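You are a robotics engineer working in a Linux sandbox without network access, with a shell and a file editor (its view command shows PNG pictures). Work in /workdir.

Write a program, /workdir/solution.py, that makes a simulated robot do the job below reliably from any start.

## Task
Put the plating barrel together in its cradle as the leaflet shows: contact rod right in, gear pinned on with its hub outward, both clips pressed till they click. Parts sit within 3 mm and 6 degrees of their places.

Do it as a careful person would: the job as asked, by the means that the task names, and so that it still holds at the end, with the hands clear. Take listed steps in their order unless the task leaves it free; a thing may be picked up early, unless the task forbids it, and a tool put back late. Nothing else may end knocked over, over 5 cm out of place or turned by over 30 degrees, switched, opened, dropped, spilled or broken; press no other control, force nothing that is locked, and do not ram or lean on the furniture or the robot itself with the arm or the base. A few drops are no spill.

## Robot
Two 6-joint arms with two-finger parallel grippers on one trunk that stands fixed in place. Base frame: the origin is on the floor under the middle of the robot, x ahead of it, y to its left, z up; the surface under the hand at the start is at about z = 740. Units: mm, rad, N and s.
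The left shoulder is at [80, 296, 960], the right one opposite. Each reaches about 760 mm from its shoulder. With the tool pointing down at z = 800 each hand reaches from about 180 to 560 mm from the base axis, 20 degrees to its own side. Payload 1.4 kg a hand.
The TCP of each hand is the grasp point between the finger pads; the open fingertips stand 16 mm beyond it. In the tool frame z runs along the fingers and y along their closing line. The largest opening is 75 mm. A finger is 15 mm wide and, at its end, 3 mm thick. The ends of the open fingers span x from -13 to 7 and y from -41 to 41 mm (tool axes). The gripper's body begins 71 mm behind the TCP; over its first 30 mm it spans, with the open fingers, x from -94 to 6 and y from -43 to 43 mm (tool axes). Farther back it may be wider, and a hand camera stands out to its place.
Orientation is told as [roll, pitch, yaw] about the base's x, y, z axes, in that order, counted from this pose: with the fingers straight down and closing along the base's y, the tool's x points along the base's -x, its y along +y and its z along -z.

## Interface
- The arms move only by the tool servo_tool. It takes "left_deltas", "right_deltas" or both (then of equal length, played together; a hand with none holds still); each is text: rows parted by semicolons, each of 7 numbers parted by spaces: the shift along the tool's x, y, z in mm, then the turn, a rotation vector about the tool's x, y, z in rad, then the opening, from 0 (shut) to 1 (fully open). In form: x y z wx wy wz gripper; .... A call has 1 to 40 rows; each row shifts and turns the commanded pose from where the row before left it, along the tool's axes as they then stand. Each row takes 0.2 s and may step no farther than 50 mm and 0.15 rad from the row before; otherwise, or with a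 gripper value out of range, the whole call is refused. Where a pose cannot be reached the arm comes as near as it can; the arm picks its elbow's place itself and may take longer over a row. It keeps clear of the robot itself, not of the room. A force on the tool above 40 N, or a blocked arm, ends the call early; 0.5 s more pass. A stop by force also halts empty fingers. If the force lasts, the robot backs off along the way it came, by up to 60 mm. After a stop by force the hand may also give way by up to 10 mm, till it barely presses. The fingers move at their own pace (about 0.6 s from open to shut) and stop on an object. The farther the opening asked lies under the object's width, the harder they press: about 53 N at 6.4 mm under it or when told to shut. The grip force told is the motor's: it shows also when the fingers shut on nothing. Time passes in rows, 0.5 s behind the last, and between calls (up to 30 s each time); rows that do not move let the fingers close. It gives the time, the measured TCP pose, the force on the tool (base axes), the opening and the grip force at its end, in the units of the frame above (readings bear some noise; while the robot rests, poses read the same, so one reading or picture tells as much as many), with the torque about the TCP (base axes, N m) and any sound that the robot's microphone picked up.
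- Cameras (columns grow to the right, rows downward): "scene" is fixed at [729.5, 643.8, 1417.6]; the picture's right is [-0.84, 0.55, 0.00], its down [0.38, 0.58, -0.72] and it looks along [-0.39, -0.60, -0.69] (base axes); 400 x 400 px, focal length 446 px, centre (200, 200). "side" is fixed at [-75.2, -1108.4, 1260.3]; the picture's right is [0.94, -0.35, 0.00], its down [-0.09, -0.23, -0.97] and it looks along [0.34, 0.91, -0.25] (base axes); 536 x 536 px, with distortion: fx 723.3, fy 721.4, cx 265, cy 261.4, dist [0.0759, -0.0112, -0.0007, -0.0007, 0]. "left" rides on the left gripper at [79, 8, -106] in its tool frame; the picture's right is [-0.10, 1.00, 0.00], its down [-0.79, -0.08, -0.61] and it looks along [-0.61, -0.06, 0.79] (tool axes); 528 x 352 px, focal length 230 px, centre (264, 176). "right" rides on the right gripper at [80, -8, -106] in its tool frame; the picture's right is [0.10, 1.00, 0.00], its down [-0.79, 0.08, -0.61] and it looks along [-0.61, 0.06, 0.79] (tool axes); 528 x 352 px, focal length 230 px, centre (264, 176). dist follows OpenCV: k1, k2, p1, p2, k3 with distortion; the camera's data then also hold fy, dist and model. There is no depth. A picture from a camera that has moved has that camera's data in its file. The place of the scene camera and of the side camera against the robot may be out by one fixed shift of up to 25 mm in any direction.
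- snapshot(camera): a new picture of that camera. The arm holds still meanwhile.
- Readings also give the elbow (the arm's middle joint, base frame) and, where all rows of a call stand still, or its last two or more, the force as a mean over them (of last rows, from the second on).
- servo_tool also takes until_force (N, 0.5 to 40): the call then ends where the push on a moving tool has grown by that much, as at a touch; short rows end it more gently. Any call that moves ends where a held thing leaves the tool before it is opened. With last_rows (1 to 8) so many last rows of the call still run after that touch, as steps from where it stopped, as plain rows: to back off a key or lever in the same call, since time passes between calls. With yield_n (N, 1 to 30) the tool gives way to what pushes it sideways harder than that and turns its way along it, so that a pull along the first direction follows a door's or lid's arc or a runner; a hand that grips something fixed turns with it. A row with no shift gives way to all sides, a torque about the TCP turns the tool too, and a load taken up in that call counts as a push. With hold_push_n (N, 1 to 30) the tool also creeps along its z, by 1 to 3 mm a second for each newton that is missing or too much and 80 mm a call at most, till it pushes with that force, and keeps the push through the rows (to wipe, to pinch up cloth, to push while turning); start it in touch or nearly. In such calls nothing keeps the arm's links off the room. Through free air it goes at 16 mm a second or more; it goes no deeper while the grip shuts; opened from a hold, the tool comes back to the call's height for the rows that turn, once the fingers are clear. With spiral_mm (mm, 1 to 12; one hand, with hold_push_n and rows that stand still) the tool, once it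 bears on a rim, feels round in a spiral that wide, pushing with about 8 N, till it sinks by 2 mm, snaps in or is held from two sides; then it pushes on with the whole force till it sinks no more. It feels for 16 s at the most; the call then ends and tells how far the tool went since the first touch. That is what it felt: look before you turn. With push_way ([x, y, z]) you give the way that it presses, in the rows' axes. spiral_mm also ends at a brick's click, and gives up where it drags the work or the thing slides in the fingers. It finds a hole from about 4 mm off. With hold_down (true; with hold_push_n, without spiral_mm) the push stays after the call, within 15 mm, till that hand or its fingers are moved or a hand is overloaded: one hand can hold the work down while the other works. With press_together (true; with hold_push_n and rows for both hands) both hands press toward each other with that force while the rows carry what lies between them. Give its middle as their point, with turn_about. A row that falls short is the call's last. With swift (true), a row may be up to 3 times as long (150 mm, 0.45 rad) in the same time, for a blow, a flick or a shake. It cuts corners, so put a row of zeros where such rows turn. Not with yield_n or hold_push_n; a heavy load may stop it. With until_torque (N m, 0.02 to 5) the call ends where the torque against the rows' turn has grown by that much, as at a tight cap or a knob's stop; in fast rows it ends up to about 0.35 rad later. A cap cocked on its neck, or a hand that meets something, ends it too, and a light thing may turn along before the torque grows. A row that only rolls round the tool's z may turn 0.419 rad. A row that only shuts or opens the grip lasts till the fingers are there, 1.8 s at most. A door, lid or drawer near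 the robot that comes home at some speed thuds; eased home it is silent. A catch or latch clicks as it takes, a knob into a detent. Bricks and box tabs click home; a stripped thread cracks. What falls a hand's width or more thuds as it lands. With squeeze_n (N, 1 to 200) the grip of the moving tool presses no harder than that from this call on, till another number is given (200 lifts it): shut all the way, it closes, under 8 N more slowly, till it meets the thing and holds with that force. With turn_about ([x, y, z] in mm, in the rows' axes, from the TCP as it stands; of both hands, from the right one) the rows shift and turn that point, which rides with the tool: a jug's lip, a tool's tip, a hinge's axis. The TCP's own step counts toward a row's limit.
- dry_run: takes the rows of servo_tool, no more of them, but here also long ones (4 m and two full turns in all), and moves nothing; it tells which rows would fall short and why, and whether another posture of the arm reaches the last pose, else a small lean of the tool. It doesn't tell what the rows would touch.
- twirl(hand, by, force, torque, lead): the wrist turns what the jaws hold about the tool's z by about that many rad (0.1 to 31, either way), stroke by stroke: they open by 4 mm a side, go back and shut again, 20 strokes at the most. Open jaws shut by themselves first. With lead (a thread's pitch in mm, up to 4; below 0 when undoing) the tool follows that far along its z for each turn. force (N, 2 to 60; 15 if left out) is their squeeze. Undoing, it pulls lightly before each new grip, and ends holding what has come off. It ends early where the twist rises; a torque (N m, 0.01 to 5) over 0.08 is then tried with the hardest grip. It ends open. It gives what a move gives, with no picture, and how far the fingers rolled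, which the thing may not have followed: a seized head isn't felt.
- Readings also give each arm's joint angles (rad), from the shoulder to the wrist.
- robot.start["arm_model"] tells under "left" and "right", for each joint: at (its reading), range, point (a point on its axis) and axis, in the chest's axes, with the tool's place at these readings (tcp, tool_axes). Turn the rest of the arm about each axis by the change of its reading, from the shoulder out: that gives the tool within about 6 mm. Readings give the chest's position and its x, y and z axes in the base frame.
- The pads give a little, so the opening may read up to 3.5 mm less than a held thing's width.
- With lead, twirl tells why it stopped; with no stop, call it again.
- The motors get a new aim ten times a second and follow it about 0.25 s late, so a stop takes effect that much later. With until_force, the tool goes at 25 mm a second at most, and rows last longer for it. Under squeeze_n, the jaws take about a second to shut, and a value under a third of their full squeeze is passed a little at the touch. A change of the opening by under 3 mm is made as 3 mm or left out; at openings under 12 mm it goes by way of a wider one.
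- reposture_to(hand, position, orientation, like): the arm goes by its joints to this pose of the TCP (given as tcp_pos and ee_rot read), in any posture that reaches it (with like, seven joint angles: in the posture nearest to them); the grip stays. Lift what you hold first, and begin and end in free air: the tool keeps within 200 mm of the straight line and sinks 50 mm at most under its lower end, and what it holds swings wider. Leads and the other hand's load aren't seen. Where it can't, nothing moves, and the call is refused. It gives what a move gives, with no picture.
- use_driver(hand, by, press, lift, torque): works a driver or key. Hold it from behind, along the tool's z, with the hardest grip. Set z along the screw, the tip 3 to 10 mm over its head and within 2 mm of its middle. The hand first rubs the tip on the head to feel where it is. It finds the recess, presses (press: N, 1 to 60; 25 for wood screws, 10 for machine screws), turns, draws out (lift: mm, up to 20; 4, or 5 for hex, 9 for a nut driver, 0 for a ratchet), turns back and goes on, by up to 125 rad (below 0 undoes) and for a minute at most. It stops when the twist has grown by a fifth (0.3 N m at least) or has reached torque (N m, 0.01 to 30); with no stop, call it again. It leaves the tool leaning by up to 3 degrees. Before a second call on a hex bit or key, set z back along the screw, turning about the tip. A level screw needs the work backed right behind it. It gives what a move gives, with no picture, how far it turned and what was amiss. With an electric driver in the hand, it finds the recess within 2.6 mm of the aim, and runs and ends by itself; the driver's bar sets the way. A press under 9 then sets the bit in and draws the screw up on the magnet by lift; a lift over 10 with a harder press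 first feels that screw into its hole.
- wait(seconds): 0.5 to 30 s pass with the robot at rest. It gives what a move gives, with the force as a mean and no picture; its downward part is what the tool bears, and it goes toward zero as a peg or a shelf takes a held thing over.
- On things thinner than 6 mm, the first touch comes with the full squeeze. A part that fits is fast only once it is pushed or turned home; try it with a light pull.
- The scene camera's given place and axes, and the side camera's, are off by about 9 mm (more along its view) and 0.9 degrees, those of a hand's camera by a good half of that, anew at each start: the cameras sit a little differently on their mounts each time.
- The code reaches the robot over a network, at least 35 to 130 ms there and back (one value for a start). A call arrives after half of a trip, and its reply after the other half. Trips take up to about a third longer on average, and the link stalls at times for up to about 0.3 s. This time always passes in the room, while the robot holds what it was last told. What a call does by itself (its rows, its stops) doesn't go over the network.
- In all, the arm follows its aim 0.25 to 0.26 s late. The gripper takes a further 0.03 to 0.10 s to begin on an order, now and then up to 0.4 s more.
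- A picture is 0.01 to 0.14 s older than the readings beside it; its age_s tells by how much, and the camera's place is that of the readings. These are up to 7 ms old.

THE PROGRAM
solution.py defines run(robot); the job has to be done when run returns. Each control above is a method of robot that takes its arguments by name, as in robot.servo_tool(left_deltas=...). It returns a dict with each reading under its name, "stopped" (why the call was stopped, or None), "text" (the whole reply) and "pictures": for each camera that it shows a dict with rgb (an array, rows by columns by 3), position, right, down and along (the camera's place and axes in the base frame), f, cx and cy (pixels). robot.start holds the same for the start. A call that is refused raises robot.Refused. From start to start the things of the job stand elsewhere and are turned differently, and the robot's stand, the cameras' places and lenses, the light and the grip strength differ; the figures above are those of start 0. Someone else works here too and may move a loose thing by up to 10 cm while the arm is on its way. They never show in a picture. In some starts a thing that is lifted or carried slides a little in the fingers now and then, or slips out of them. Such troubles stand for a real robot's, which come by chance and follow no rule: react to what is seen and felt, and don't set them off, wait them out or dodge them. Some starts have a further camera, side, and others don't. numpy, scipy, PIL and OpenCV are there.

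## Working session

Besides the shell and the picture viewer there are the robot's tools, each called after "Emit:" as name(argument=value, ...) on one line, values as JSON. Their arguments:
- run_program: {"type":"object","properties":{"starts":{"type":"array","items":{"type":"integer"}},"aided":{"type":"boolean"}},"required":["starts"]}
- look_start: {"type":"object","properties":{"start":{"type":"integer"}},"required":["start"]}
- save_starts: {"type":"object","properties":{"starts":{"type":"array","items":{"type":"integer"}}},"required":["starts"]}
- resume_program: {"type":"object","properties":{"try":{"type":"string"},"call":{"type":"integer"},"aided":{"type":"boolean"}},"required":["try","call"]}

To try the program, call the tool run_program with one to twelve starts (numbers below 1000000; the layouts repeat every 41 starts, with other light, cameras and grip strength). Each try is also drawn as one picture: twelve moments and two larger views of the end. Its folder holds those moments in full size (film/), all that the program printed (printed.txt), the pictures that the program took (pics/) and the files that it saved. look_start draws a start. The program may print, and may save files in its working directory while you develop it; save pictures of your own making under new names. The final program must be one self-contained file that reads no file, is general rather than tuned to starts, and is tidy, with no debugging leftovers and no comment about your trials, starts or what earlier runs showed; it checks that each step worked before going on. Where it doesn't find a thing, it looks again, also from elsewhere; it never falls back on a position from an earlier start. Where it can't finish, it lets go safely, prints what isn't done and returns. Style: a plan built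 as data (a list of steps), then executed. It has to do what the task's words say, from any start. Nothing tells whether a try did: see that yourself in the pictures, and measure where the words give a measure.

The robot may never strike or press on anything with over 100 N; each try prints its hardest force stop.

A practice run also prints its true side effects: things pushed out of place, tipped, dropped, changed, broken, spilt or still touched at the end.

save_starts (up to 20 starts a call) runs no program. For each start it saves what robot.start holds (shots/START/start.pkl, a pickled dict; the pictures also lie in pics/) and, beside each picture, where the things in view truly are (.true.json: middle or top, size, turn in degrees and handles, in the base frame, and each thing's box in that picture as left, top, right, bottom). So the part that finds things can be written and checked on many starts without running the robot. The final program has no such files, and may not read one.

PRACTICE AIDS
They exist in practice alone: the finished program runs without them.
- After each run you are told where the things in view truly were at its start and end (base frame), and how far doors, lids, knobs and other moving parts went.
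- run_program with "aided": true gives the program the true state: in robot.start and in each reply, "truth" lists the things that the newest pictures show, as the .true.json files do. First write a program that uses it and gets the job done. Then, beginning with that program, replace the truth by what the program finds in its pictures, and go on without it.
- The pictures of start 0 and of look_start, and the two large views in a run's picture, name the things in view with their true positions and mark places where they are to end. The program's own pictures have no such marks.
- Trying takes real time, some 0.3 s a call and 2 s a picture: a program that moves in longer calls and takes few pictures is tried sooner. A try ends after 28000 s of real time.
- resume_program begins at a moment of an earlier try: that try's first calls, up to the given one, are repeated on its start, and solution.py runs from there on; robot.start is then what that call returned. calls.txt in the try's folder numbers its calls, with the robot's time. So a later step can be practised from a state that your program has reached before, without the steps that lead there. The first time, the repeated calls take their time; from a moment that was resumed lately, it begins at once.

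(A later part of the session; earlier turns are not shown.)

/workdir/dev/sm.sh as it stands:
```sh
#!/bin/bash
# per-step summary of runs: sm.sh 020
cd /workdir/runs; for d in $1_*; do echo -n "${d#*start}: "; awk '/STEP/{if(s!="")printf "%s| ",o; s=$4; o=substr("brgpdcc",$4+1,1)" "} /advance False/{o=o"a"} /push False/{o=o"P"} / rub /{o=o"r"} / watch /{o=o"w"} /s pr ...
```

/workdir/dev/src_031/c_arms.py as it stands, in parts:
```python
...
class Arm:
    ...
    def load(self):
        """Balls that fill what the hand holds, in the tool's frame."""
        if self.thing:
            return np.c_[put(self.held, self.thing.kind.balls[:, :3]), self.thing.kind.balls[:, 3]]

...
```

```bash
cd /workdir; cat src/e_motion.py
```

```text
# ---------------------------------------------------------------- moving

class Trouble(Exception):
    """A move or a step did not come off."""


class NoWay(Trouble):
    """A move was not begun, or the arm could not go all the way."""


TROUBLES = (Trouble, ValueError, IndexError)    # the last two arise where a search leaves nothing to choose from


def ease(n):
    """Fractions of a way, for n rows that start and end softly."""
    t = np.arange(1, n + 1) / n
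    return t * t * (3 - 2 * t)


def thread(stations, fractions):
    """Postures along a way of straight pieces in joint space."""
    stations = np.array(stations)
    lengths = np.linalg.norm(np.diff(stations, axis=0) * [3, 3, 2.5, 1.5, 1.3, 1], axis=1) + 1e-9
    ends = np.r_[0, np.cumsum(lengths)]
    return np.stack([np.interp(fractions * ends[-1], ends, column) for column in stations.T], -1)


class Mover:
    """Moves the arms between the obstacles that are known."""

    ELBOW_ROOM = 18.0    # the robot itself keeps its limbs farther from the other arm than their size asks for

    def __init__(self, robot):
        self.robot = robot
        self.arms = {hand: Arm(hand, robot.start) for hand in HANDS}
        self.random = np.random.default_rng(0)
        self.things = [Thing(step.kind) for step in PLAN]
        self.fixtures = {"robot": (TRUNK, HERE)}
        self.clicked = False

    def other(self, arm):
        return self.arms["right" if arm.hand == "left" else "left"]

    def obstacles(self, but=()):
        fixed = [(shape, pose, 0) for name, (shape, pose) in self.fixtures.items() if name not in but]
        return fixed + [(thing.kind.shape, thing.pose, 3 * (thing.state == "loose")) for thing in self.things
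                        if thing.pose is not None and thing.state != "held" and thing not in but]

    def room(self, arm, postures, width, load=None, but=(), alone=False, daring=0):
        """How far the arm stays from everything. Only the fingers and their load may come down to the table.

        daring is how much of the margin that is built into the arm's balls may be given up.
        """
        middles, radii = arm.balls(postures, width, load)
        least = clearance(middles, radii - np.minimum(daring, 0.6 * radii), self.obstacles(but))
        if "table" not in but:
            least = np.minimum(least, (middles[..., 2] - radii - TABLE - 8 * (radii > 6.5)).min(-1))
        if not alone:
            other = self.other(arm)
            centres, sizes = other.balls(other.posture, other.opening, other.load)
            least = np.minimum(least, self.arms_apart(middles, radii, centres, sizes))
        return least

    def arms_apart(self, middles, radii, centres, sizes):
        """About how far the balls of one arm stay from those of the other."""
        radii, sizes = (each + self.ELBOW_ROOM * (each > 40) for each in (radii, sizes))
        few = (sizes > 15) | (np.arange(len(sizes)) % 9 == 0)
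        return apart(middles, radii, centres[..., few, :], sizes[few].clip(min=20))

    def send(self, arm, poses, **options):
        """Command these poses of the tool, one a row."""
        for first in range(0, len(poses), 40):
            some = poses[first:first + 40]
            before = np.concatenate([[arm.told], some[:-1]])
            rows = np.c_[untwist(inv(before) @ some), np.full(len(some), arm.opening / 75)]
            text = ";".join(" ".join(f"{value:.6f}" for value in row) for row in rows)
            try:
                reply = self.robot.servo_tool(**{arm.hand + "_deltas": text}, **options)
            except self.robot.Refused as refusal:
                raise Trouble(f"the {arm.hand} arm refused a move ({refusal})") from refusal
            for each in self.arms.values():
                each.read(reply)
            arm.told = some[-1]
            self.clicked |= any(word in str(reply.get("heard")) for word in ("snap", "click"))
            if arm.emptied or reply["stopped"] or "out of reach" in reply["text"]:
                arm.forget_command()
                if arm.emptied:
                    raise Trouble(f"the {arm.thing.kind.name} slipped out of the fingers")
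                if reply["stopped"]:
                    raise Trouble(f"the {arm.hand} arm stopped: {reply['stopped']}")
                raise NoWay(f"the {arm.hand} arm fell short")

    def follow(self, arm, postures, rest=2):
        poses = shift(arm.trim[:3]) @ chain(arm.base, postures)[-1] @ twist(arm.trim * [0, 0, 0, 1, 1, 1])
        before = np.concatenate([[arm.told], poses[:-1]])
        far, turn = gap(before, poses)
        pieces = np.ceil(np.maximum(far / 44, turn / 0.135) + 1e-9).astype(int)
        self.send(arm, np.concatenate([*map(between, before, poses, pieces)] + [poses[-1:]] * rest))
        arm.aimed = postures[-1]

    def glide(self, arm, tool, pace=10.0, rest=1):
        """Take the tool straight to a pose, by about pace mm a row."""
        start = arm.frames(arm.aimed)[-1]
        far, turn = gap(start, tool)
        way = start @ twist(np.outer(ease(2 + int(max(far, turn * 250) / pace)), untwist(inv(start) @ tool)))
        postures, reach = arm.reach(way)
        if reach[-1] < 0.012 or reach.min() < 0:
            raise Trouble(f"the {arm.hand} arm cannot reach there")
        self.follow(arm, postures, rest)

    def miss(self, arm, tool, point, free=np.zeros(3), give=np.inf):
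        """What the readings miss of a pose at a point of the tool, but for so much give along a free direction."""
        miss = put(tool, point) - put(arm.tool(), point)
        return miss - free * np.clip(miss @ free, -give, give)

    def correct(self, arm, tool, point, miss, slack=0.0):
        """Trim the command by a miss at a point of the tool; the first millimetres of slack are left as they are."""
        now = arm.tool()
        miss = unit(miss) * max(0, np.linalg.norm(miss) - slack)
        turn = untwist(inv(now) @ tool)[3:] * (0 if slack else 0.4)
        limits = np.array([9, 9, 9, 0.04, 0.04, 0.04])
        arm.trim = np.clip(arm.trim + np.r_[0.7 * miss - now[:3, :3] @ np.cross(turn, point), turn], -limits, limits)

    def aim(self, arm, tool, point, tries, *free):
        """Glide to a pose and work off the joints' lag."""
        self.glide(arm, tool)
        for _ in range(tries):
            miss = self.miss(arm, tool, point, *free)
            if np.linalg.norm(miss) < 0.75:
                break
            self.correct(arm, tool, point, miss)
            self.glide(arm, tool, rest=0)

    def route(self, arm, goal, margin):
        """A way to a posture that keeps the margin wherever its two ends allow."""
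        def room(postures):
            return self.room(arm, postures, max(arm.opening, arm.width), arm.load)

        ends = np.array([arm.posture, goal])
        tools = arm.frames(ends)[-1]
        at_ends = np.minimum(room(ends), margin) - 2
        straightest, lifted = min(STRETCHED, ends[:, 2].min() - 0.04), []
        for end, tool in zip(ends, tools):
            postures, reach = arm.reach(shift(0, 0, np.arange(0, 200, 30)) @ tool)
            lifted.append([end] + [p for p, r in zip(postures[1:], reach[1:]) if r > 0.05 and p[2] > straightest])
        for attempt in range(400):
            if attempt < 7:
                via = [some[min(attempt, len(some) - 1)] for some in lifted]
            else:
                first, last = (some[self.random.integers(len(some))] for some in lifted)
                high = [p + self.random.normal(size=6) * min(0.5, 0.004 * attempt) for p in (first, last)]
                for posture, tuck in zip(high, self.random.uniform(0, min(1, attempt / 60), 2)):
                    posture[1:4] += tuck * (np.array([-0.2, 0.0, -0.8]) - posture[1:4])
                via = [first, *np.clip(high, LOW + 0.08, HIGH - 0.08), last]
            way = [ends[0], *via, goal]
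            postures = thread(way, np.linspace(0, 1, 70))
            distance, turn = gap(arm.frames(postures)[-1][:, None], tools)
            allowed = (at_ends + 0.12 * np.maximum(distance, 100 * turn)).min(1).clip(max=margin)
            allowed = np.minimum(allowed, allowed * (1 if attempt < 200 else 0.6))
            if postures[:, 2].min() > straightest and (room(postures) >= allowed - 0.5).all():
                return way
        raise NoWay(f"no free way for the {arm.hand} arm")

    def travel(self, arm, goal, margin=22.0):
        way = self.route(arm, goal, margin)
        poses = chain(arm.base, thread(way, np.linspace(0, 1, 41)))[-1]
        far, turn = gap(poses[:-1], poses[1:])
        arm.trim = np.zeros(6)
        self.follow(arm, thread(way, ease(3 + int(np.maximum(far / 32, turn / 0.11).sum()))))
        far, turn = gap(arm.told, chain(arm.base, arm.posture)[-1])
        if far > 14 or turn > 0.09:
            arm.forget_command()
            self.follow(arm, goal[None])

    def park(self, arm):
        if np.abs(arm.posture - arm.park).max() > 0.1:
            self.travel(arm, arm.park)

    def grip(self, arm, opening, **options):
        arm.opening = float(np.clip(opening, 0, 75))
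        self.send(arm, np.array([arm.told] * 2), **options)
```

Emit:
run_program(starts=[1250,1251,1253,1254,1255,1257,1258,1259,1260,1261,1262,1263], aided=true)

```text
start 1250: the program ran to its end; ended at 1027 s after 486 calls; force stops 0; side effects: none; picture: runs/033_start1250/film.png
truly, at the start (base frame, mm): baffle plate middle [475.0, 180.0, 785.0], turned -90.0 degrees; contact rod middle [695.0, 223.0, 755.0], turned 90.0 degrees; drive gear middle [467.0, -78.0, 749.0], turned -78.0 degrees; lock pin middle [637.0, -65.0, 746.0], turned -69.0 degrees; barrel door middle [495.0, 64.0, 753.0], turned 96.0 degrees; door clip middle [569.0, -113.0, 755.0], turned -94.0 degrees; door clip middle [488.0, -214.0, 755.0], turned -178.0 degrees
truly, at the end (base frame, mm): baffle plate middle [596.0, 51.0, 812.0], turned -87.0 degrees; contact rod middle [596.0, 95.0, 808.0], turned -179.0 degrees; drive gear middle [596.0, -43.0, 808.0], turned 180.0 degrees; lock pin middle [596.0, -61.0, 813.0], turned 71.0 degrees; barrel door middle [596.0, 51.0, 867.0], turned 90.0 degrees; door clip middle [596.0, 96.0, 867.0], turned 90.0 degrees; door clip middle [596.0, 6.0, 867.0], turned 89.0 degrees
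The barrel is put together.
t 1027 cpu 169 MB 253

start 1251: the program ran to its end; ended at 825 s after 369 calls; force stops 0; side effects: none; picture: runs/033_start1251/film.png
truly, at the start (base frame, mm): baffle plate middle [275.0, 230.0, 785.0], turned -90.0 degrees; contact rod middle [495.0, 274.0, 755.0], turned 90.0 degrees; drive gear middle [307.0, -89.0, 749.0], turned -91.0 degrees; lock pin middle [336.0, -234.0, 746.0], turned 76.0 degrees; barrel door middle [273.0, 110.0, 753.0], turned -53.0 degrees; door clip middle [398.0, -140.0, 755.0], turned 98.0 degrees; door clip middle [395.0, -76.0, 755.0], turned 123.0 degrees; barrel drum middle [395.0, 87.0, 814.0], turned -90.0 degrees; barrel leaflet middle [655.0, 96.0, 873.0], turned -91.0 degrees
truly, at the end (base frame, mm): baffle plate middle [395.0, 101.0, 812.0], turned -95.0 degrees; contact rod middle [395.0, 144.0, 808.0], turned -175.0 degrees; drive gear middle [394.0, 7.0, 808.0], turned 114.0 degrees; lock pin middle [394.0, -10.0, 813.0], turned 151.0 degrees; barrel door middle [395.0, 101.0, 867.0], turned -90.0 degrees; door clip middle [395.0, 146.0, 867.0], turned 89.0 degrees; door clip middle [395.0, 56.0, 867.0], turned 90.0 degrees
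The barrel is put together.
t 825 cpu 138 MB 245

start 1253: the program ran to its end; ended at 823 s after 411 calls; force stops 0; side effects: none; picture: runs/033_start1253/film.png
truly, at the start (base frame, mm): baffle plate middle [275.0, 180.0, 785.0], turned -90.0 degrees; contact rod middle [495.0, 224.0, 755.0], turned 90.0 degrees; drive gear middle [252.0, -93.0, 749.0], turned 106.0 degrees; lock pin middle [326.0, -126.0, 746.0], turned -80.0 degrees; barrel door middle [258.0, 76.0, 753.0], turned -129.0 degrees; door clip middle [503.0, -54.0, 755.0], turned -2.0 degrees; door clip middle [407.0, -156.0, 755.0], turned 146.0 degrees; barrel drum middle [395.0, 37.0, 814.0], turned -90.0 degrees; barrel leaflet middle [667.0, -15.0, 873.0], turned -93.0 degrees
truly, at the end (base frame, mm): baffle plate middle [396.0, 51.0, 812.0], turned 172.0 degrees; contact rod middle [396.0, 99.0, 808.0], turned -7.0 degrees; drive gear middle [395.0, -45.0, 808.0], turned -39.0 degrees; lock pin middle [395.0, -61.0, 813.0], turned -159.0 degrees; barrel door middle [396.0, 51.0, 867.0], turned -90.0 degrees; door clip middle [396.0, 95.0, 867.0], turned -90.0 degrees; door clip middle [396.0, 5.0, 867.0], turned -90.0 degrees
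The barrel is put together.
t 823 cpu 117 MB 250

start 1254: the program ran to its end; ended at 894 s after 443 calls; force stops 0; side effects: none; picture: runs/033_start1254/film.png
truly, at the start (base frame, mm): baffle plate middle [375.0, 130.0, 785.0], turned -90.0 degrees; contact rod middle [595.0, 173.0, 755.0], turned 90.0 degrees; drive gear middle [366.0, -280.0, 749.0], turned 80.0 degrees; lock pin middle [581.0, -148.0, 746.0], turned -177.0 degrees; barrel door middle [376.0, 12.0, 753.0], turned 83.0 degrees; door clip middle [454.0, -177.0, 755.0], turned 9.0 degrees; door clip middle [457.0, -311.0, 755.0], turned -4.0 degrees; barrel drum middle [495.0, -13.0, 814.0], turned -90.0 degrees
truly, at the end (base frame, mm): baffle plate middle [495.0, 1.0, 812.0], turned 144.0 degrees; contact rod middle [496.0, 46.0, 808.0], turned -7.0 degrees; drive gear middle [494.0, -94.0, 808.0], turned 119.0 degrees; lock pin middle [494.0, -110.0, 813.0], turned 165.0 degrees; barrel door middle [495.0, 1.0, 867.0], turned 89.0 degrees; door clip middle [495.0, -44.0, 867.0], turned -91.0 degrees; door clip middle [496.0, 46.0, 867.0], turned 90.0 degrees
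baffle into its slot: the fingers met something above the baffle
The barrel is put together.
t 894 cpu 110 MB 248

start 1255: the program ran to its end; ended at 905 s after 468 calls; force stops 0; side effects: none; picture: runs/033_start1255/film.png
truly, at the start (base frame, mm): baffle plate middle [425.0, 130.0, 785.0], turned -90.0 degrees; contact rod middle [645.0, 174.0, 755.0], turned 90.0 degrees; drive gear middle [431.0, -176.0, 749.0], turned 58.0 degrees; lock pin middle [634.0, -87.0, 746.0], turned 177.0 degrees; barrel door middle [415.0, 3.0, 753.0], turned -72.0 degrees; door clip middle [535.0, -217.0, 755.0], turned -148.0 degrees; door clip middle [519.0, -288.0, 755.0], turned 140.0 degrees
truly, at the end (base frame, mm): baffle plate middle [545.0, -1.0, 812.0], turned -92.0 degrees; contact rod middle [545.0, 44.0, 808.0], turned -2.0 degrees; drive gear middle [543.0, -97.0, 808.0], turned 0.0 degrees; lock pin middle [543.0, -112.0, 813.0], turned -169.0 degrees; barrel door middle [545.0, 0.0, 867.0], turned -91.0 degrees; door clip middle [544.0, -45.0, 867.0], turned -92.0 degrees; door clip middle [545.0, 45.0, 867.0], turned 89.0 degrees
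pin through the shaft: the pin is not where it was
pin through the shaft: the pin is not where it was
The barrel is put together.
t 904 cpu 127 MB 262

start 1257: the program ran to its end; ended at 1061 s after 511 calls; force stops 0; side effects: none; picture: runs/033_start1257/film.png
truly, at the start (base frame, mm): baffle plate middle [275.0, 280.0, 785.0], turned -90.0 degrees; contact rod middle [495.0, 323.0, 755.0], turned 90.0 degrees; drive gear middle [251.0, 19.0, 749.0], turned 6.0 degrees; lock pin middle [493.0, 147.0, 746.0], turned 176.0 degrees; barrel door middle [268.0, 191.0, 753.0], turned -172.0 degrees; door clip middle [446.0, -6.0, 755.0], turned -76.0 degrees; door clip middle [274.0, -40.0, 755.0], turned -90.0 degrees; barrel drum middle [395.0, 137.0, 814.0], turned -90.0 degrees; barrel leaflet middle [631.0, 120.0, 873.0], turned -91.0 degrees
truly, at the end (base frame, mm): baffle plate middle [395.0, 151.0, 812.0], turned -93.0 degrees; contact rod middle [396.0, 195.0, 808.0], turned -6.0 degrees; drive gear middle [395.0, 57.0, 808.0], turned 180.0 degrees; lock pin middle [395.0, 40.0, 813.0], turned 131.0 degrees; barrel door middle [395.0, 151.0, 867.0], turned -90.0 degrees; door clip middle [395.0, 106.0, 867.0], turned -90.0 degrees; door clip middle [396.0, 196.0, 867.0], turned -90.0 degrees
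The barrel is put together.
t 1061 cpu 150 MB 269

start 1258: the program ran to its end; ended at 897 s after 428 calls; force stops 0; side effects: none; picture: runs/033_start1258/film.png
truly, at the start (base frame, mm): baffle plate middle [375.0, 230.0, 785.0], turned -90.0 degrees; contact rod middle [595.0, 273.0, 755.0], turned 90.0 degrees; drive gear middle [367.0, -86.0, 749.0], turned -75.0 degrees; lock pin middle [750.0, -142.0, 746.0], turned -143.0 degrees; barrel door middle [377.0, 53.0, 753.0], turned 101.0 degrees; door clip middle [495.0, -105.0, 755.0], turned -116.0 degrees; door clip middle [457.0, -195.0, 755.0], turned -69.0 degrees; barrel drum middle [495.0, 87.0, 814.0], turned -90.0 degrees
truly, at the end (base frame, mm): baffle plate middle [496.0, 101.0, 812.0], turned -91.0 degrees; contact rod middle [496.0, 145.0, 808.0], turned -6.0 degrees; drive gear middle [496.0, 7.0, 808.0], turned 117.0 degrees; lock pin middle [496.0, -11.0, 813.0], turned -54.0 degrees; barrel door middle [496.0, 101.0, 867.0], turned 90.0 degrees; door clip middle [496.0, 56.0, 867.0], turned -89.0 degrees; door clip middle [496.0, 146.0, 867.0], turned -90.0 degrees
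The barrel is put together.
t 897 cpu 139 MB 253

start 1259: the program ran to its end; ended at 908 s after 444 calls; force stops 0; side effects: none; picture: runs/033_start1259/film.png
truly, at the start (base frame, mm): baffle plate middle [375.0, 130.0, 785.0], turned -90.0 degrees; contact rod middle [595.0, 174.0, 755.0], turned 90.0 degrees; drive gear middle [353.0, -200.0, 749.0], turned -97.0 degrees; lock pin middle [543.0, -345.0, 746.0], turned -40.0 degrees; barrel door middle [358.0, 23.0, 753.0], turned -103.0 degrees; door clip middle [507.0, -203.0, 755.0], turned -146.0 degrees; door clip middle [484.0, -292.0, 755.0], turned 178.0 degrees
truly, at the end (base frame, mm): baffle plate middle [495.0, 1.0, 812.0], turned -96.0 degrees; contact rod middle [495.0, 45.0, 808.0], turned -1.0 degrees; drive gear middle [495.0, -93.0, 808.0], turned -180.0 degrees; lock pin middle [496.0, -110.0, 813.0], turned 180.0 degrees; barrel door middle [495.0, 2.0, 867.0], turned -90.0 degrees; door clip middle [495.0, -44.0, 867.0], turned -91.0 degrees; door clip middle [495.0, 46.0, 867.0], turned -90.0 degrees
door onto the collar: the door is not in its place
The barrel is put together.
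t 908 cpu 113 MB 254

start 1260: the program ran to its end; ended at 803 s after 415 calls; force stops 0; side effects: none; picture: runs/033_start1260/film.png
truly, at the start (base frame, mm): baffle plate middle [275.0, 280.0, 785.0], turned -90.0 degrees; contact rod middle [495.0, 323.0, 755.0], turned 90.0 degrees; drive gear middle [268.0, -134.0, 749.0], turned -56.0 degrees; lock pin middle [412.0, -57.0, 746.0], turned -12.0 degrees; barrel door middle [257.0, 162.0, 753.0], turned 75.0 degrees; door clip middle [346.0, -37.0, 755.0], turned -99.0 degrees; door clip middle [431.0, -139.0, 755.0], turned -24.0 degrees; barrel drum middle [395.0, 137.0, 814.0], turned -90.0 degrees; barrel leaflet middle [670.0, 95.0, 873.0], turned -90.0 degrees
truly, at the end (base frame, mm): baffle plate middle [395.0, 151.0, 812.0], turned -94.0 degrees; contact rod middle [395.0, 195.0, 808.0], turned -6.0 degrees; drive gear middle [395.0, 57.0, 808.0], turned -64.0 degrees; lock pin middle [395.0, 40.0, 813.0], turned -152.0 degrees; barrel door middle [396.0, 152.0, 867.0], turned -90.0 degrees; door clip middle [396.0, 196.0, 867.0], turned -91.0 degrees; door clip middle [396.0, 106.0, 867.0], turned 90.0 degrees
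The barrel is put together.
t 803 cpu 121 MB 261

start 1261: the program ran to its end; ended at 871 s after 426 calls; force stops 0; side effects: none; picture: runs/033_start1261/film.png
truly, at the start (base frame, mm): baffle plate middle [325.0, 80.0, 785.0], turned -90.0 degrees; contact rod middle [545.0, 124.0, 755.0], turned 90.0 degrees; drive gear middle [372.0, -212.0, 749.0], turned -173.0 degrees; lock pin middle [573.0, -177.0, 746.0], turned -104.0 degrees; barrel door middle [296.0, -36.0, 753.0], turned 66.0 degrees; door clip middle [521.0, -267.0, 755.0], turned 53.0 degrees; door clip middle [410.0, -311.0, 755.0], turned 123.0 degrees; barrel drum middle [445.0, -63.0, 814.0], turned -90.0 degrees
truly, at the end (base frame, mm): baffle plate middle [446.0, -49.0, 812.0], turned -94.0 degrees; contact rod middle [446.0, -4.0, 808.0], turned -6.0 degrees; drive gear middle [446.0, -143.0, 808.0], turned 0.0 degrees; lock pin middle [445.0, -160.0, 813.0], turned 178.0 degrees; barrel door middle [445.0, -48.0, 867.0], turned 90.0 degrees; door clip middle [445.0, -4.0, 867.0], turned 90.0 degrees; door clip middle [445.0, -94.0, 867.0], turned -91.0 degrees
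The barrel is put together.
t 871 cpu 127 MB 271

start 1262: the program ran to its end; ended at 1060 s after 509 calls; force stops 0; side effects: none; picture: runs/033_start1262/film.png
truly, at the start (base frame, mm): baffle plate middle [375.0, 180.0, 785.0], turned -90.0 degrees; contact rod middle [595.0, 224.0, 755.0], turned 90.0 degrees; drive gear middle [364.0, -153.0, 749.0], turned -12.0 degrees; lock pin middle [580.0, -240.0, 746.0], turned -41.0 degrees; barrel door middle [371.0, 55.0, 753.0], turned -112.0 degrees; door clip middle [504.0, -148.0, 755.0], turned -115.0 degrees; door clip middle [368.0, -243.0, 755.0], turned -60.0 degrees; barrel drum middle [495.0, 37.0, 814.0], turned -90.0 degrees
truly, at the end (base frame, mm): baffle plate middle [495.0, 51.0, 812.0], turned -94.0 degrees; contact rod middle [495.0, 94.0, 808.0], turned -7.0 degrees; drive gear middle [493.0, -44.0, 808.0], turned 114.0 degrees; lock pin middle [493.0, -61.0, 813.0], turned 180.0 degrees; barrel door middle [495.0, 51.0, 867.0], turned -90.0 degrees; door clip middle [495.0, 95.0, 867.0], turned 90.0 degrees; door clip middle [494.0, 5.0, 867.0], turned -90.0 degrees
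gear onto the shaft, hub outward: the gear is not where it was
clip at the gear's end: the clip slipped out of the fingers
clip at the gear's end: the clip is not in its place
The barrel is put together.
t 1060 cpu 209 MB 248

start 1263: the program ran to its end; ended at 1139 s after 551 calls; force stops 0; side effects: none; picture: runs/033_start1263/film.png
truly, at the start (base frame, mm): baffle plate middle [375.0, 130.0, 785.0], turned -90.0 degrees; contact rod middle [595.0, 173.0, 755.0], turned 90.0 degrees; drive gear middle [374.0, -122.0, 749.0], turned 11.0 degrees; lock pin middle [604.0, -74.0, 746.0], turned 143.0 degrees; barrel door middle [425.0, 250.0, 753.0], turned 169.0 degrees; door clip middle [423.0, -216.0, 755.0], turned -109.0 degrees; door clip middle [403.0, -307.0, 755.0], turned 1.0 degrees; barrel drum middle [495.0, -13.0, 814.0], turned -90.0 degrees
truly, at the end (base frame, mm): baffle plate middle [495.0, -1.0, 812.0], turned 128.0 degrees; contact rod middle [495.0, 43.0, 808.0], turned -3.0 degrees; drive gear middle [494.0, -97.0, 808.0], turned 150.0 degrees; lock pin middle [494.0, -112.0, 813.0], turned -86.0 degrees; barrel door middle [495.0, 0.0, 867.0], turned 89.0 degrees; door clip middle [496.0, 45.0, 867.0], turned -91.0 degrees; door clip middle [494.0, -45.0, 867.0], turned 90.0 degrees
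gear onto the shaft, hub outward: the gear slipped out of the fingers
gear onto the shaft, hub outward: the gear is not in its place
pin through the shaft: the pin slipped out of the fingers
pin through the shaft: the pin is not in its place
The barrel is put together.
t 1138 cpu 190 MB 272
```

```bash
cd /workdir; bash dev/sm.sh 033; sed -n '/STEP 1/,/STEP 4/p' runs/033_start1253/trace.txt | cut -c1-250; cat > dev/tr.py <<'E'
# usage: tr.py run name... : true places over time, relative to the drum
import sys,pickle,numpy as np
L=pickle.load(open('/workdir/runs/'+sys.argv[1]+'/log.pkl','rb'));last={}
for i,r in enumerate(L['log']):
    if not isinstance(r[2],dict): continue
    out=[]
    for t in r[2].get('truth') or []:
        if any(n in t['name'] for n in sys.argv[2:]):
            c=(tuple(t['centre']),t['yaw'],t.get('tilt'))
            if last.get(t['name'],(0,))[0]!=c[0]: out.append('%s %s'%(t['name'],c))
            last[t['name']]=c
    if out: print(i,'%.0fs'%r[2]['t'],*out)
E
python dev/tr.py 033_start1253 rod drum baffle
```

```text
1250: b w| r wp| g aaa| p dKKd| d w| c | c da  1020s
1251: b warar| r w| g w| p | d w| c w| c w  816s
1253: b warp| r w| g w| p da| d w| c | c   814s
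1254: b Twar| r wp| g | p d| d w| c P| c w  886s
1255: b wararar| r wp| g a| p dTdTdd| d w| c | c   896s
1257: b warararararwar| r waaaa| g dwaa| p | d w| c | c   1052s
1258: b w| r wp| g wa| p Kdw| d w| c | c   888s
1259: b war| r wp| g | p | d waaTw| c | c w  900s
1260: b w| r wa| g w| p | d w| c PP| c   796s
1261: b war| r w| g | p d| d w| c | c dw  862s
1262: b war| r wp| g Taaa| p | d w| c TTw| c KKd  1052s
1263: b w| r wp| g TTKKKwaaaaaa| p dTTd| d w| c | c w  1131s
108  259s STEP 1 contact rod right in
110  264s locate contact rod 0.41 [101 172 -53] [ 4.2 -3.4 -0.1]
110  264s choose left direct merit 2.0 width 18 lean 29 spot cpu 51
112  271s  pregrasp q 0.39 [0.5 2.6 0.0][0.1 -0.1 -0.5] [ 4.3 -0.8 -0.1]
119  280s  lower 1.0 miss [0.2 -0.3 -1.0] F [-1 0 1]
120  281s  grip 0 -> 17.0
124  288s   move 149:149.3[-1.3 -2.3]F1 x2 aside [0.0 0.0 0.0] trim [0.3 -0.1 1.3]
125  288s  drum 0.36/22  mouth [0.0 0.0 0.0] [0.0 0.0 0.0]
125  288s  measured False ERR [2.4 0.8 0.2]
127  297s  drum 0.40/273  mouth [-0.0 1.2 -0.7] [-0.0 0.0 0.0]
129  306s  drum 0.67/202  mouth [1.3 -0.5 -1.3] [-0.3 0.3 0.3]
132  317s  drum 0.56/194  mouth [0.8 0.1 -0.2] [-0.1 0.5 0.1]
133  325s  watch 0.37/114[-0.9 -0.1 0.4] 0.74/105[0.0 -0.4 0.9] 0.62/100[-0.4 -0.1 0.9] tip [2.5 -0.6 -1.5] turn [0.6 -0.0 0.4] ERR [2.3 0.2 -2.5]
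136  328s   move 142:142.2[-0.5 -0.0]F2 x3 aside [0.0 0.0 0.0] trim [1.1 -0.0 3.4]
160  353s  advance True 139:141.0[-0.3 0.5]F1 136:138.7[0.4 0.2]F1 134:136.5[1.3 0.2]F1 132:134.4[0.2 -0.6]F2 129:134.0[1.1 -0.7]F5 126:132.4[0.9 -2.4]F2 124:129.4[-0.6 -3.2]F2 116:121.4[-0.9 -2.7]F1 .. 12:16.6[0.2 1.4]F2 4:8.1[0.5 1.7]F1 -0:4.6[0.7 
165  358s  push True f4:2.7[1.8 2.8][-3 1 -2] f6:2.0[2.3 3.3][2 2 -3] f9:0.1[1.3 4.1][4 3 -2] f12:-2.4[0.8 4.4][-1 6 -2]
166  359s  grip 37 -> 37.0
169  366s  drum 0.55/228  mouth [0.5 1.1 -0.7] [0.3 -0.1 0.1]
169  366s inspect True q 0.41 [-0.0 -0.5 -0.1] [1.1 -3.8 0.7] [([1.0, 44.0, 0.0], -9.0, 90)]
169  366s STEP 2 gear onto the shaft, hub outward
172  378s locate gear 0.68 [-144 -143 -59] [-3.2  2.9 -0. ]
172  378s choose right direct merit 1.4 width 26 lean -30 spot cpu 61
175  393s  pregrasp q 0.77 [0.5 -2.1 0.0][-0.2 0.0 0.0] [-2.2  1.  -0. ]
182  401s  lower -0.0 miss [0.2 0.2 0.0] F [-2 -3 1]
183  403s  grip 0 -> 24.4
187  415s   move 47:47.8[-1.5 -1.6]F2 x2 aside [0.0 0.0 0.0] trim [0.8 1.9 1.1]
188  415s  held 0.51 tip [-0.1 0.1 -0.1] turn [-0.1 0.0 -0.0] w 24.4 
188  415s  drum 0.73/17  mouth [0.0 0.0 0.0] [0.0 0.0 0.0]
188  415s  measured False ERR [1.4 1.2 0.8]
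190  424s  drum 0.47/178  mouth [1.1 0.0 -0.4] [0.1 0.0 0.4]
192  432s  drum 0.59/146  mouth [0.4 -0.9 0.6] [-0.3 0.2 0.2]
193  440s  watch 0.45/31[-0.9 -0.1 0.4] 0.60/44[0.1 0.2 1.0] tip [-1.0 -0.5 0.4] turn [0.3 -0.1 -0.4] ERR [-0.6 -0.4 0.1]
195  442s   move 40:40.0[-0.6 0.0]F0 x2 aside [0.0 0.0 0.0] trim [1.9 1.9 1.4]
203  450s  advance True 37:37.1[-0.5 0.4]F1 34:34.4[-0.3 0.4]F2 32:32.6[-0.7 0.2]F3 30:30.7[0.3 0.4]F1 27:27.6[0.4 0.5]F1 19:18.3[0.9 1.5]F1 11:11.3[0.5 1.2]F1 4:2.5[0.6 2.0]F1
207  454s  push True f4:-1.0[1.1 1.9][-6 -2 1] f6:-1.7[-0.0 1.5][-2 -6 1] f9:-2.5[-1.5 1.2][-5 -10 1]
208  456s  grip 44 -> 44.4
211  462s  drum 0.58/188  mouth [1.4 -0.3 -0.8] [-0.0 0.1 -0.1]
211  462s inspect True q 0.31 [-0.3 -0.1 -0.1] [0.3 0.2 -0.6] [([0.0, -93.0, 0.0], -26.0, 90)]
211  462s STEP 3 pin through the shaft
213  467s locate pin 0.47 [-69 -175 -62] [-3.2  1.7  0.4]
213  467s choose right detour merit 1.6 width 19 lean 6 spot cpu 82
215  489s  pregrasp q 0.47 [0.0 0.6 0.4][0.7 0.1 -0.0] [-3.5  1.   0.4]
222  498s  lower -1.1 miss [-0.3 0.1 1.1] F [-2 -1 5]
223  500s  grip 0 -> 12.6
226  505s  held 0.00 tip [0.0 0.0 0.0] turn [0.0 0.0 0.0] w 12.6 DOUBT
236  515s  lower 1.4 miss [-1.2 -0.1 -1.4] F [-2 -0 1]
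238  518s  grip 33 -> 32.6
241  523s locate pin 0.48 [-58 -240 -62] [-3.  -0.6  0.4]
241  523s choose right direct merit 1.7 width 13 lean 36 spot cpu 91
243  535s  pregrasp q 0.39 [0.0 0.3 1.3][-0.8 0.2 0.0] [-4.   0.3  0.3]
250  544s  lower 0.2 miss [0.5 -0.5 -0.2] F [-2 -2 2]
251  545s  grip 0 -> 11.5
255  556s   move 35:35.3[-1.3 -0.8]F1 x2 aside [0.0 0.0 0.0] trim [0.8 0.3 -0.2]
256  556s  held 0.53 tip [0.1 0.1 -0.0] turn [0.0 0.0 0.1] w 11.5 
256  556s  drum 0.58/211  mouth [0.2 1.2 0.3] [0.1 0.0 0.0]
256  556s  measured True ERR [0.8 -0.2 -1.5]
258  559s   move 29:28.5[0.0 -0.4]F2 x2 aside [0.0 0.0 0.0] trim [0.9 0.8 -0.2]
259  559s  drum 0.59/208  mouth [0.0 1.4 0.7] [-0.1 0.0 0.1]
262  562s   move 28:27.4[0.3 0.5]F1 x3 aside [0.0 0.0 0.0] trim [1.4 1.7 -0.3]
268  568s  advance False 25:25.6[0.4 1.1]F2 23:22.5[0.3 -0.0]F1 20:20.5[0.3 0.8]F2 18:19.2[-0.5 1.0]F3 15:19.0[-0.6 1.3]F4 13:18.8[-0.9 1.6]F5
270  571s   move 24:24.2[-0.5 1.1]F-2 x2 aside [2.4 0.0 0.0] trim [1.3 -1.0 -0.2]
277  578s  advance True 22:24.5[0.8 1.4]F-1 19:23.6[-0.2 0.5]F1 17:20.0[-1.5 0.9]F0 14:19.7[0.2 0.1]F2 12:17.3[-0.8 -0.3]F2 4:8.3[-1.1 -1.1]F1 -0:4.0[-0.7 -0.4]F2
280  581s  push True f4:1.5[-0.7 -2.8][-2 0 -1] f6:-1.2[-1.0 -3.4][-0 -0 4]
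281  583s  grip 32 -> 31.4
284  592s  drum 0.45/231  mouth [0.9 -0.7 -0.7] [-0.1 -0.2 0.2]
284  592s inspect True q 0.46 [-0.0 0.1 -0.5] [0.2 0.2 0.0] [([0.0, -112.0, 5.0], -158.0, 0)]
284  592s STEP 4 door onto the collar
0 5s baffle plate ((275.0, 180.0, 785.0), -90.0, 90) contact rod ((495.0, 224.0, 755.0), 90.0, 90) barrel drum ((395.0, 37.0, 814.0), -90.0, 0)
52 168s baffle plate ((275.0, 180.0, 786.0), -85.0, 90)
53 170s baffle plate ((278.0, 181.0, 826.0), 25.0, 90)
54 174s baffle plate ((391.0, 51.0, 923.0), -178.0, 90)
55 175s baffle plate ((391.0, 50.0, 912.0), -168.0, 90)
56 176s baffle plate ((392.0, 49.0, 911.0), -152.0, 90)
58 184s baffle plate ((392.0, 49.0, 912.0), -148.0, 90)
63 200s baffle plate ((395.0, 49.0, 909.0), -83.0, 90)
64 201s baffle plate ((394.0, 50.0, 907.0), -106.0, 90)
65 202s baffle plate ((393.0, 50.0, 905.0), -131.0, 90)
66 203s baffle plate ((393.0, 51.0, 900.0), -115.0, 90)
67 204s baffle plate ((395.0, 50.0, 900.0), -54.0, 90)
68 205s baffle plate ((396.0, 50.0, 898.0), -39.0, 90)
69 206s baffle plate ((395.0, 50.0, 896.0), -34.0, 90)
70 207s baffle plate ((396.0, 50.0, 893.0), -33.0, 90)
71 208s baffle plate ((395.0, 51.0, 891.0), -34.0, 90)
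72 209s baffle plate ((395.0, 51.0, 888.0), -34.0, 90)
73 210s baffle plate ((397.0, 50.0, 887.0), -19.0, 90) barrel drum ((396.0, 37.0, 814.0), -90.0, 1)
74 211s barrel drum ((396.0, 37.0, 815.0), -90.0, 2)
75 214s baffle plate ((396.0, 51.0, 880.0), -13.0, 90) barrel drum ((396.0, 37.0, 814.0), -90.0, 0)
76 215s baffle plate ((395.0, 51.0, 874.0), -16.0, 90)
77 216s baffle plate ((396.0, 51.0, 868.0), -17.0, 90)
78 217s baffle plate ((396.0, 51.0, 861.0), -9.0, 90)
79 218s baffle plate ((396.0, 50.0, 852.0), -8.0, 90)
80 219s baffle plate ((396.0, 50.0, 845.0), -12.0, 90)
81 220s baffle plate ((396.0, 50.0, 836.0), -12.0, 90)
82 221s baffle plate ((396.0, 50.0, 829.0), -7.0, 90)
83 222s baffle plate ((396.0, 50.0, 821.0), -11.0, 90)
84 223s baffle plate ((396.0, 50.0, 816.0), -10.0, 90)
85 224s baffle plate ((396.0, 50.0, 814.0), -13.0, 90)
86 225s baffle plate ((395.0, 51.0, 812.0), 9.0, 90)
87 226s baffle plate ((396.0, 51.0, 812.0), 21.0, 90)
119 281s contact rod ((494.0, 223.0, 755.0), -42.0, 90)
120 283s contact rod ((496.0, 224.0, 791.0), -36.0, 90)
121 286s contact rod ((395.0, 252.0, 810.0), -119.0, 89)
122 287s contact rod ((393.0, 241.0, 806.0), -132.0, 89)
125 297s contact rod ((395.0, 241.0, 807.0), -118.0, 89)
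127 306s contact rod ((395.0, 241.0, 808.0), -113.0, 89)
133 326s contact rod ((392.0, 235.0, 808.0), -117.0, 89)
134 327s contact rod ((393.0, 235.0, 809.0), -105.0, 89)
135 328s contact rod ((392.0, 234.0, 810.0), -94.0, 89)
136 329s contact rod ((393.0, 234.0, 811.0), -86.0, 89)
137 330s contact rod ((394.0, 232.0, 811.0), -81.0, 89)
138 331s contact rod ((395.0, 229.0, 811.0), -81.0, 89)
139 332s baffle plate ((396.0, 49.0, 812.0), 162.0, 90) contact rod ((394.0, 228.0, 810.0), -78.0, 89) barrel drum ((396.0, 36.0, 814.0), -90.0, 0)
140 333s contact rod ((395.0, 228.0, 810.0), -72.0, 89)
141 334s baffle plate ((395.0, 49.0, 812.0), 91.0, 90) contact rod ((394.0, 225.0, 809.0), -72.0, 89)
142 335s baffle plate ((395.0, 50.0, 812.0), 100.0, 90) contact rod ((393.0, 222.0, 808.0), -89.0, 89) barrel drum ((395.0, 37.0, 814.0), -89.0, 0)
143 336s contact rod ((393.0, 215.0, 808.0), -90.0, 89)
144 337s baffle plate ((394.0, 50.0, 812.0), 92.0, 91) contact rod ((393.0, 208.0, 809.0), -101.0, 89) barrel drum ((395.0, 37.0, 815.0), -89.0, 1)
145 338s baffle plate ((394.0, 50.0, 813.0), 91.0, 91) contact rod ((392.0, 200.0, 810.0), -113.0, 89) barrel drum ((395.0, 36.0, 815.0), -89.0, 1)
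146 339s contact rod ((392.0, 191.0, 810.0), -120.0, 89)
147 340s baffle plate ((394.0, 49.0, 813.0), 92.0, 91) contact rod ((392.0, 183.0, 811.0), -122.0, 89)
148 342s baffle plate ((394.0, 50.0, 813.0), 92.0, 91) contact rod ((392.0, 174.0, 811.0), -130.0, 89) barrel drum ((394.0, 36.0, 815.0), -89.0, 1)
149 342s baffle plate ((395.0, 49.0, 813.0), 91.0, 91) contact rod ((393.0, 167.0, 810.0), -124.0, 89) barrel drum ((395.0, 36.0, 815.0), -89.0, 1)
150 344s baffle plate ((394.0, 49.0, 813.0), 91.0, 91) contact rod ((392.0, 159.0, 811.0), -123.0, 89) barrel drum ((394.0, 36.0, 815.0), -88.0, 1)
151 344s contact rod ((392.0, 150.0, 811.0), -127.0, 89)
152 346s contact rod ((393.0, 143.0, 812.0), -119.0, 89) barrel drum ((395.0, 36.0, 815.0), -89.0, 1)
153 347s baffle plate ((394.0, 49.0, 814.0), 91.0, 92) contact rod ((392.0, 134.0, 812.0), -117.0, 89) barrel drum ((395.0, 36.0, 816.0), -89.0, 2)
154 348s contact rod ((393.0, 126.0, 812.0), -105.0, 89)
155 349s baffle plate ((395.0, 49.0, 814.0), 91.0, 92) contact rod ((394.0, 119.0, 814.0), -94.0, 89) barrel drum ((395.0, 35.0, 816.0), -89.0, 2)
156 350s baffle plate ((395.0, 49.0, 813.0), 90.0, 91) contact rod ((394.0, 110.0, 812.0), -92.0, 89) barrel drum ((395.0, 36.0, 815.0), -89.0, 1)
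157 351s contact rod ((395.0, 102.0, 812.0), -95.0, 89) barrel drum ((396.0, 36.0, 815.0), -90.0, 1)
158 352s baffle plate ((395.0, 49.0, 814.0), 90.0, 92) contact rod ((395.0, 98.0, 813.0), -92.0, 89) barrel drum ((396.0, 35.0, 816.0), -90.0, 2)
159 353s contact rod ((395.0, 96.0, 813.0), -90.0, 89)
160 354s baffle plate ((396.0, 49.0, 814.0), 90.0, 92) contact rod ((396.0, 96.0, 813.0), -85.0, 89)
161 355s baffle plate ((396.0, 49.0, 813.0), 90.0, 91) barrel drum ((396.0, 35.0, 815.0), -90.0, 1)
162 356s contact rod ((396.0, 95.0, 812.0), -83.0, 88) barrel drum ((396.0, 36.0, 815.0), -90.0, 1)
163 357s contact rod ((396.0, 93.0, 813.0), -82.0, 88)
164 358s baffle plate ((396.0, 50.0, 813.0), 90.0, 91) contact rod ((396.0, 94.0, 812.0), -87.0, 88) barrel drum ((396.0, 37.0, 815.0), -90.0, 1)
165 359s baffle plate ((396.0, 50.0, 812.0), 97.0, 90) contact rod ((396.0, 94.0, 808.0), -9.0, 90) barrel drum ((396.0, 37.0, 814.0), -90.0, 0)
196 444s baffle plate ((396.0, 51.0, 812.0), 123.0, 90) barrel drum ((396.0, 38.0, 814.0), -90.0, 0)
197 445s contact rod ((396.0, 95.0, 808.0), -7.0, 90)
200 448s barrel drum ((396.0, 38.0, 815.0), -89.0, 1)
202 450s baffle plate ((396.0, 52.0, 813.0), -90.0, 89)
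203 451s baffle plate ((396.0, 52.0, 812.0), -89.0, 89) barrel drum ((397.0, 38.0, 815.0), -89.0, 1)
204 452s barrel drum ((396.0, 38.0, 815.0), -90.0, 1)
206 454s barrel drum ((396.0, 38.0, 814.0), -90.0, 0)
207 456s baffle plate ((396.0, 51.0, 812.0), 96.0, 90)
277 579s contact rod ((396.0, 94.0, 808.0), -6.0, 90) barrel drum ((396.0, 37.0, 814.0), -90.0, 0)
278 580s baffle plate ((396.0, 50.0, 812.0), -90.0, 90) contact rod ((396.0, 93.0, 808.0), -6.0, 90) barrel drum ((396.0, 36.0, 814.0), -90.0, 0)
358 746s baffle plate ((395.0, 51.0, 812.0), 141.0, 90) contact rod ((395.0, 100.0, 808.0), -8.0, 89) barrel drum ((395.0, 38.0, 814.0), -90.0, 0)
363 752s baffle plate ((395.0, 51.0, 811.0), 157.0, 90)
366 754s baffle plate ((395.0, 51.0, 812.0), -173.0, 90)
400 806s baffle plate ((396.0, 51.0, 812.0), 173.0, 90) contact rod ((396.0, 99.0, 808.0), -8.0, 89) barrel drum ((396.0, 37.0, 814.0), -90.0, 0)
406 812s baffle plate ((396.0, 51.0, 811.0), -106.0, 90)
407 813s baffle plate ((396.0, 51.0, 812.0), 1.0, 90)
```

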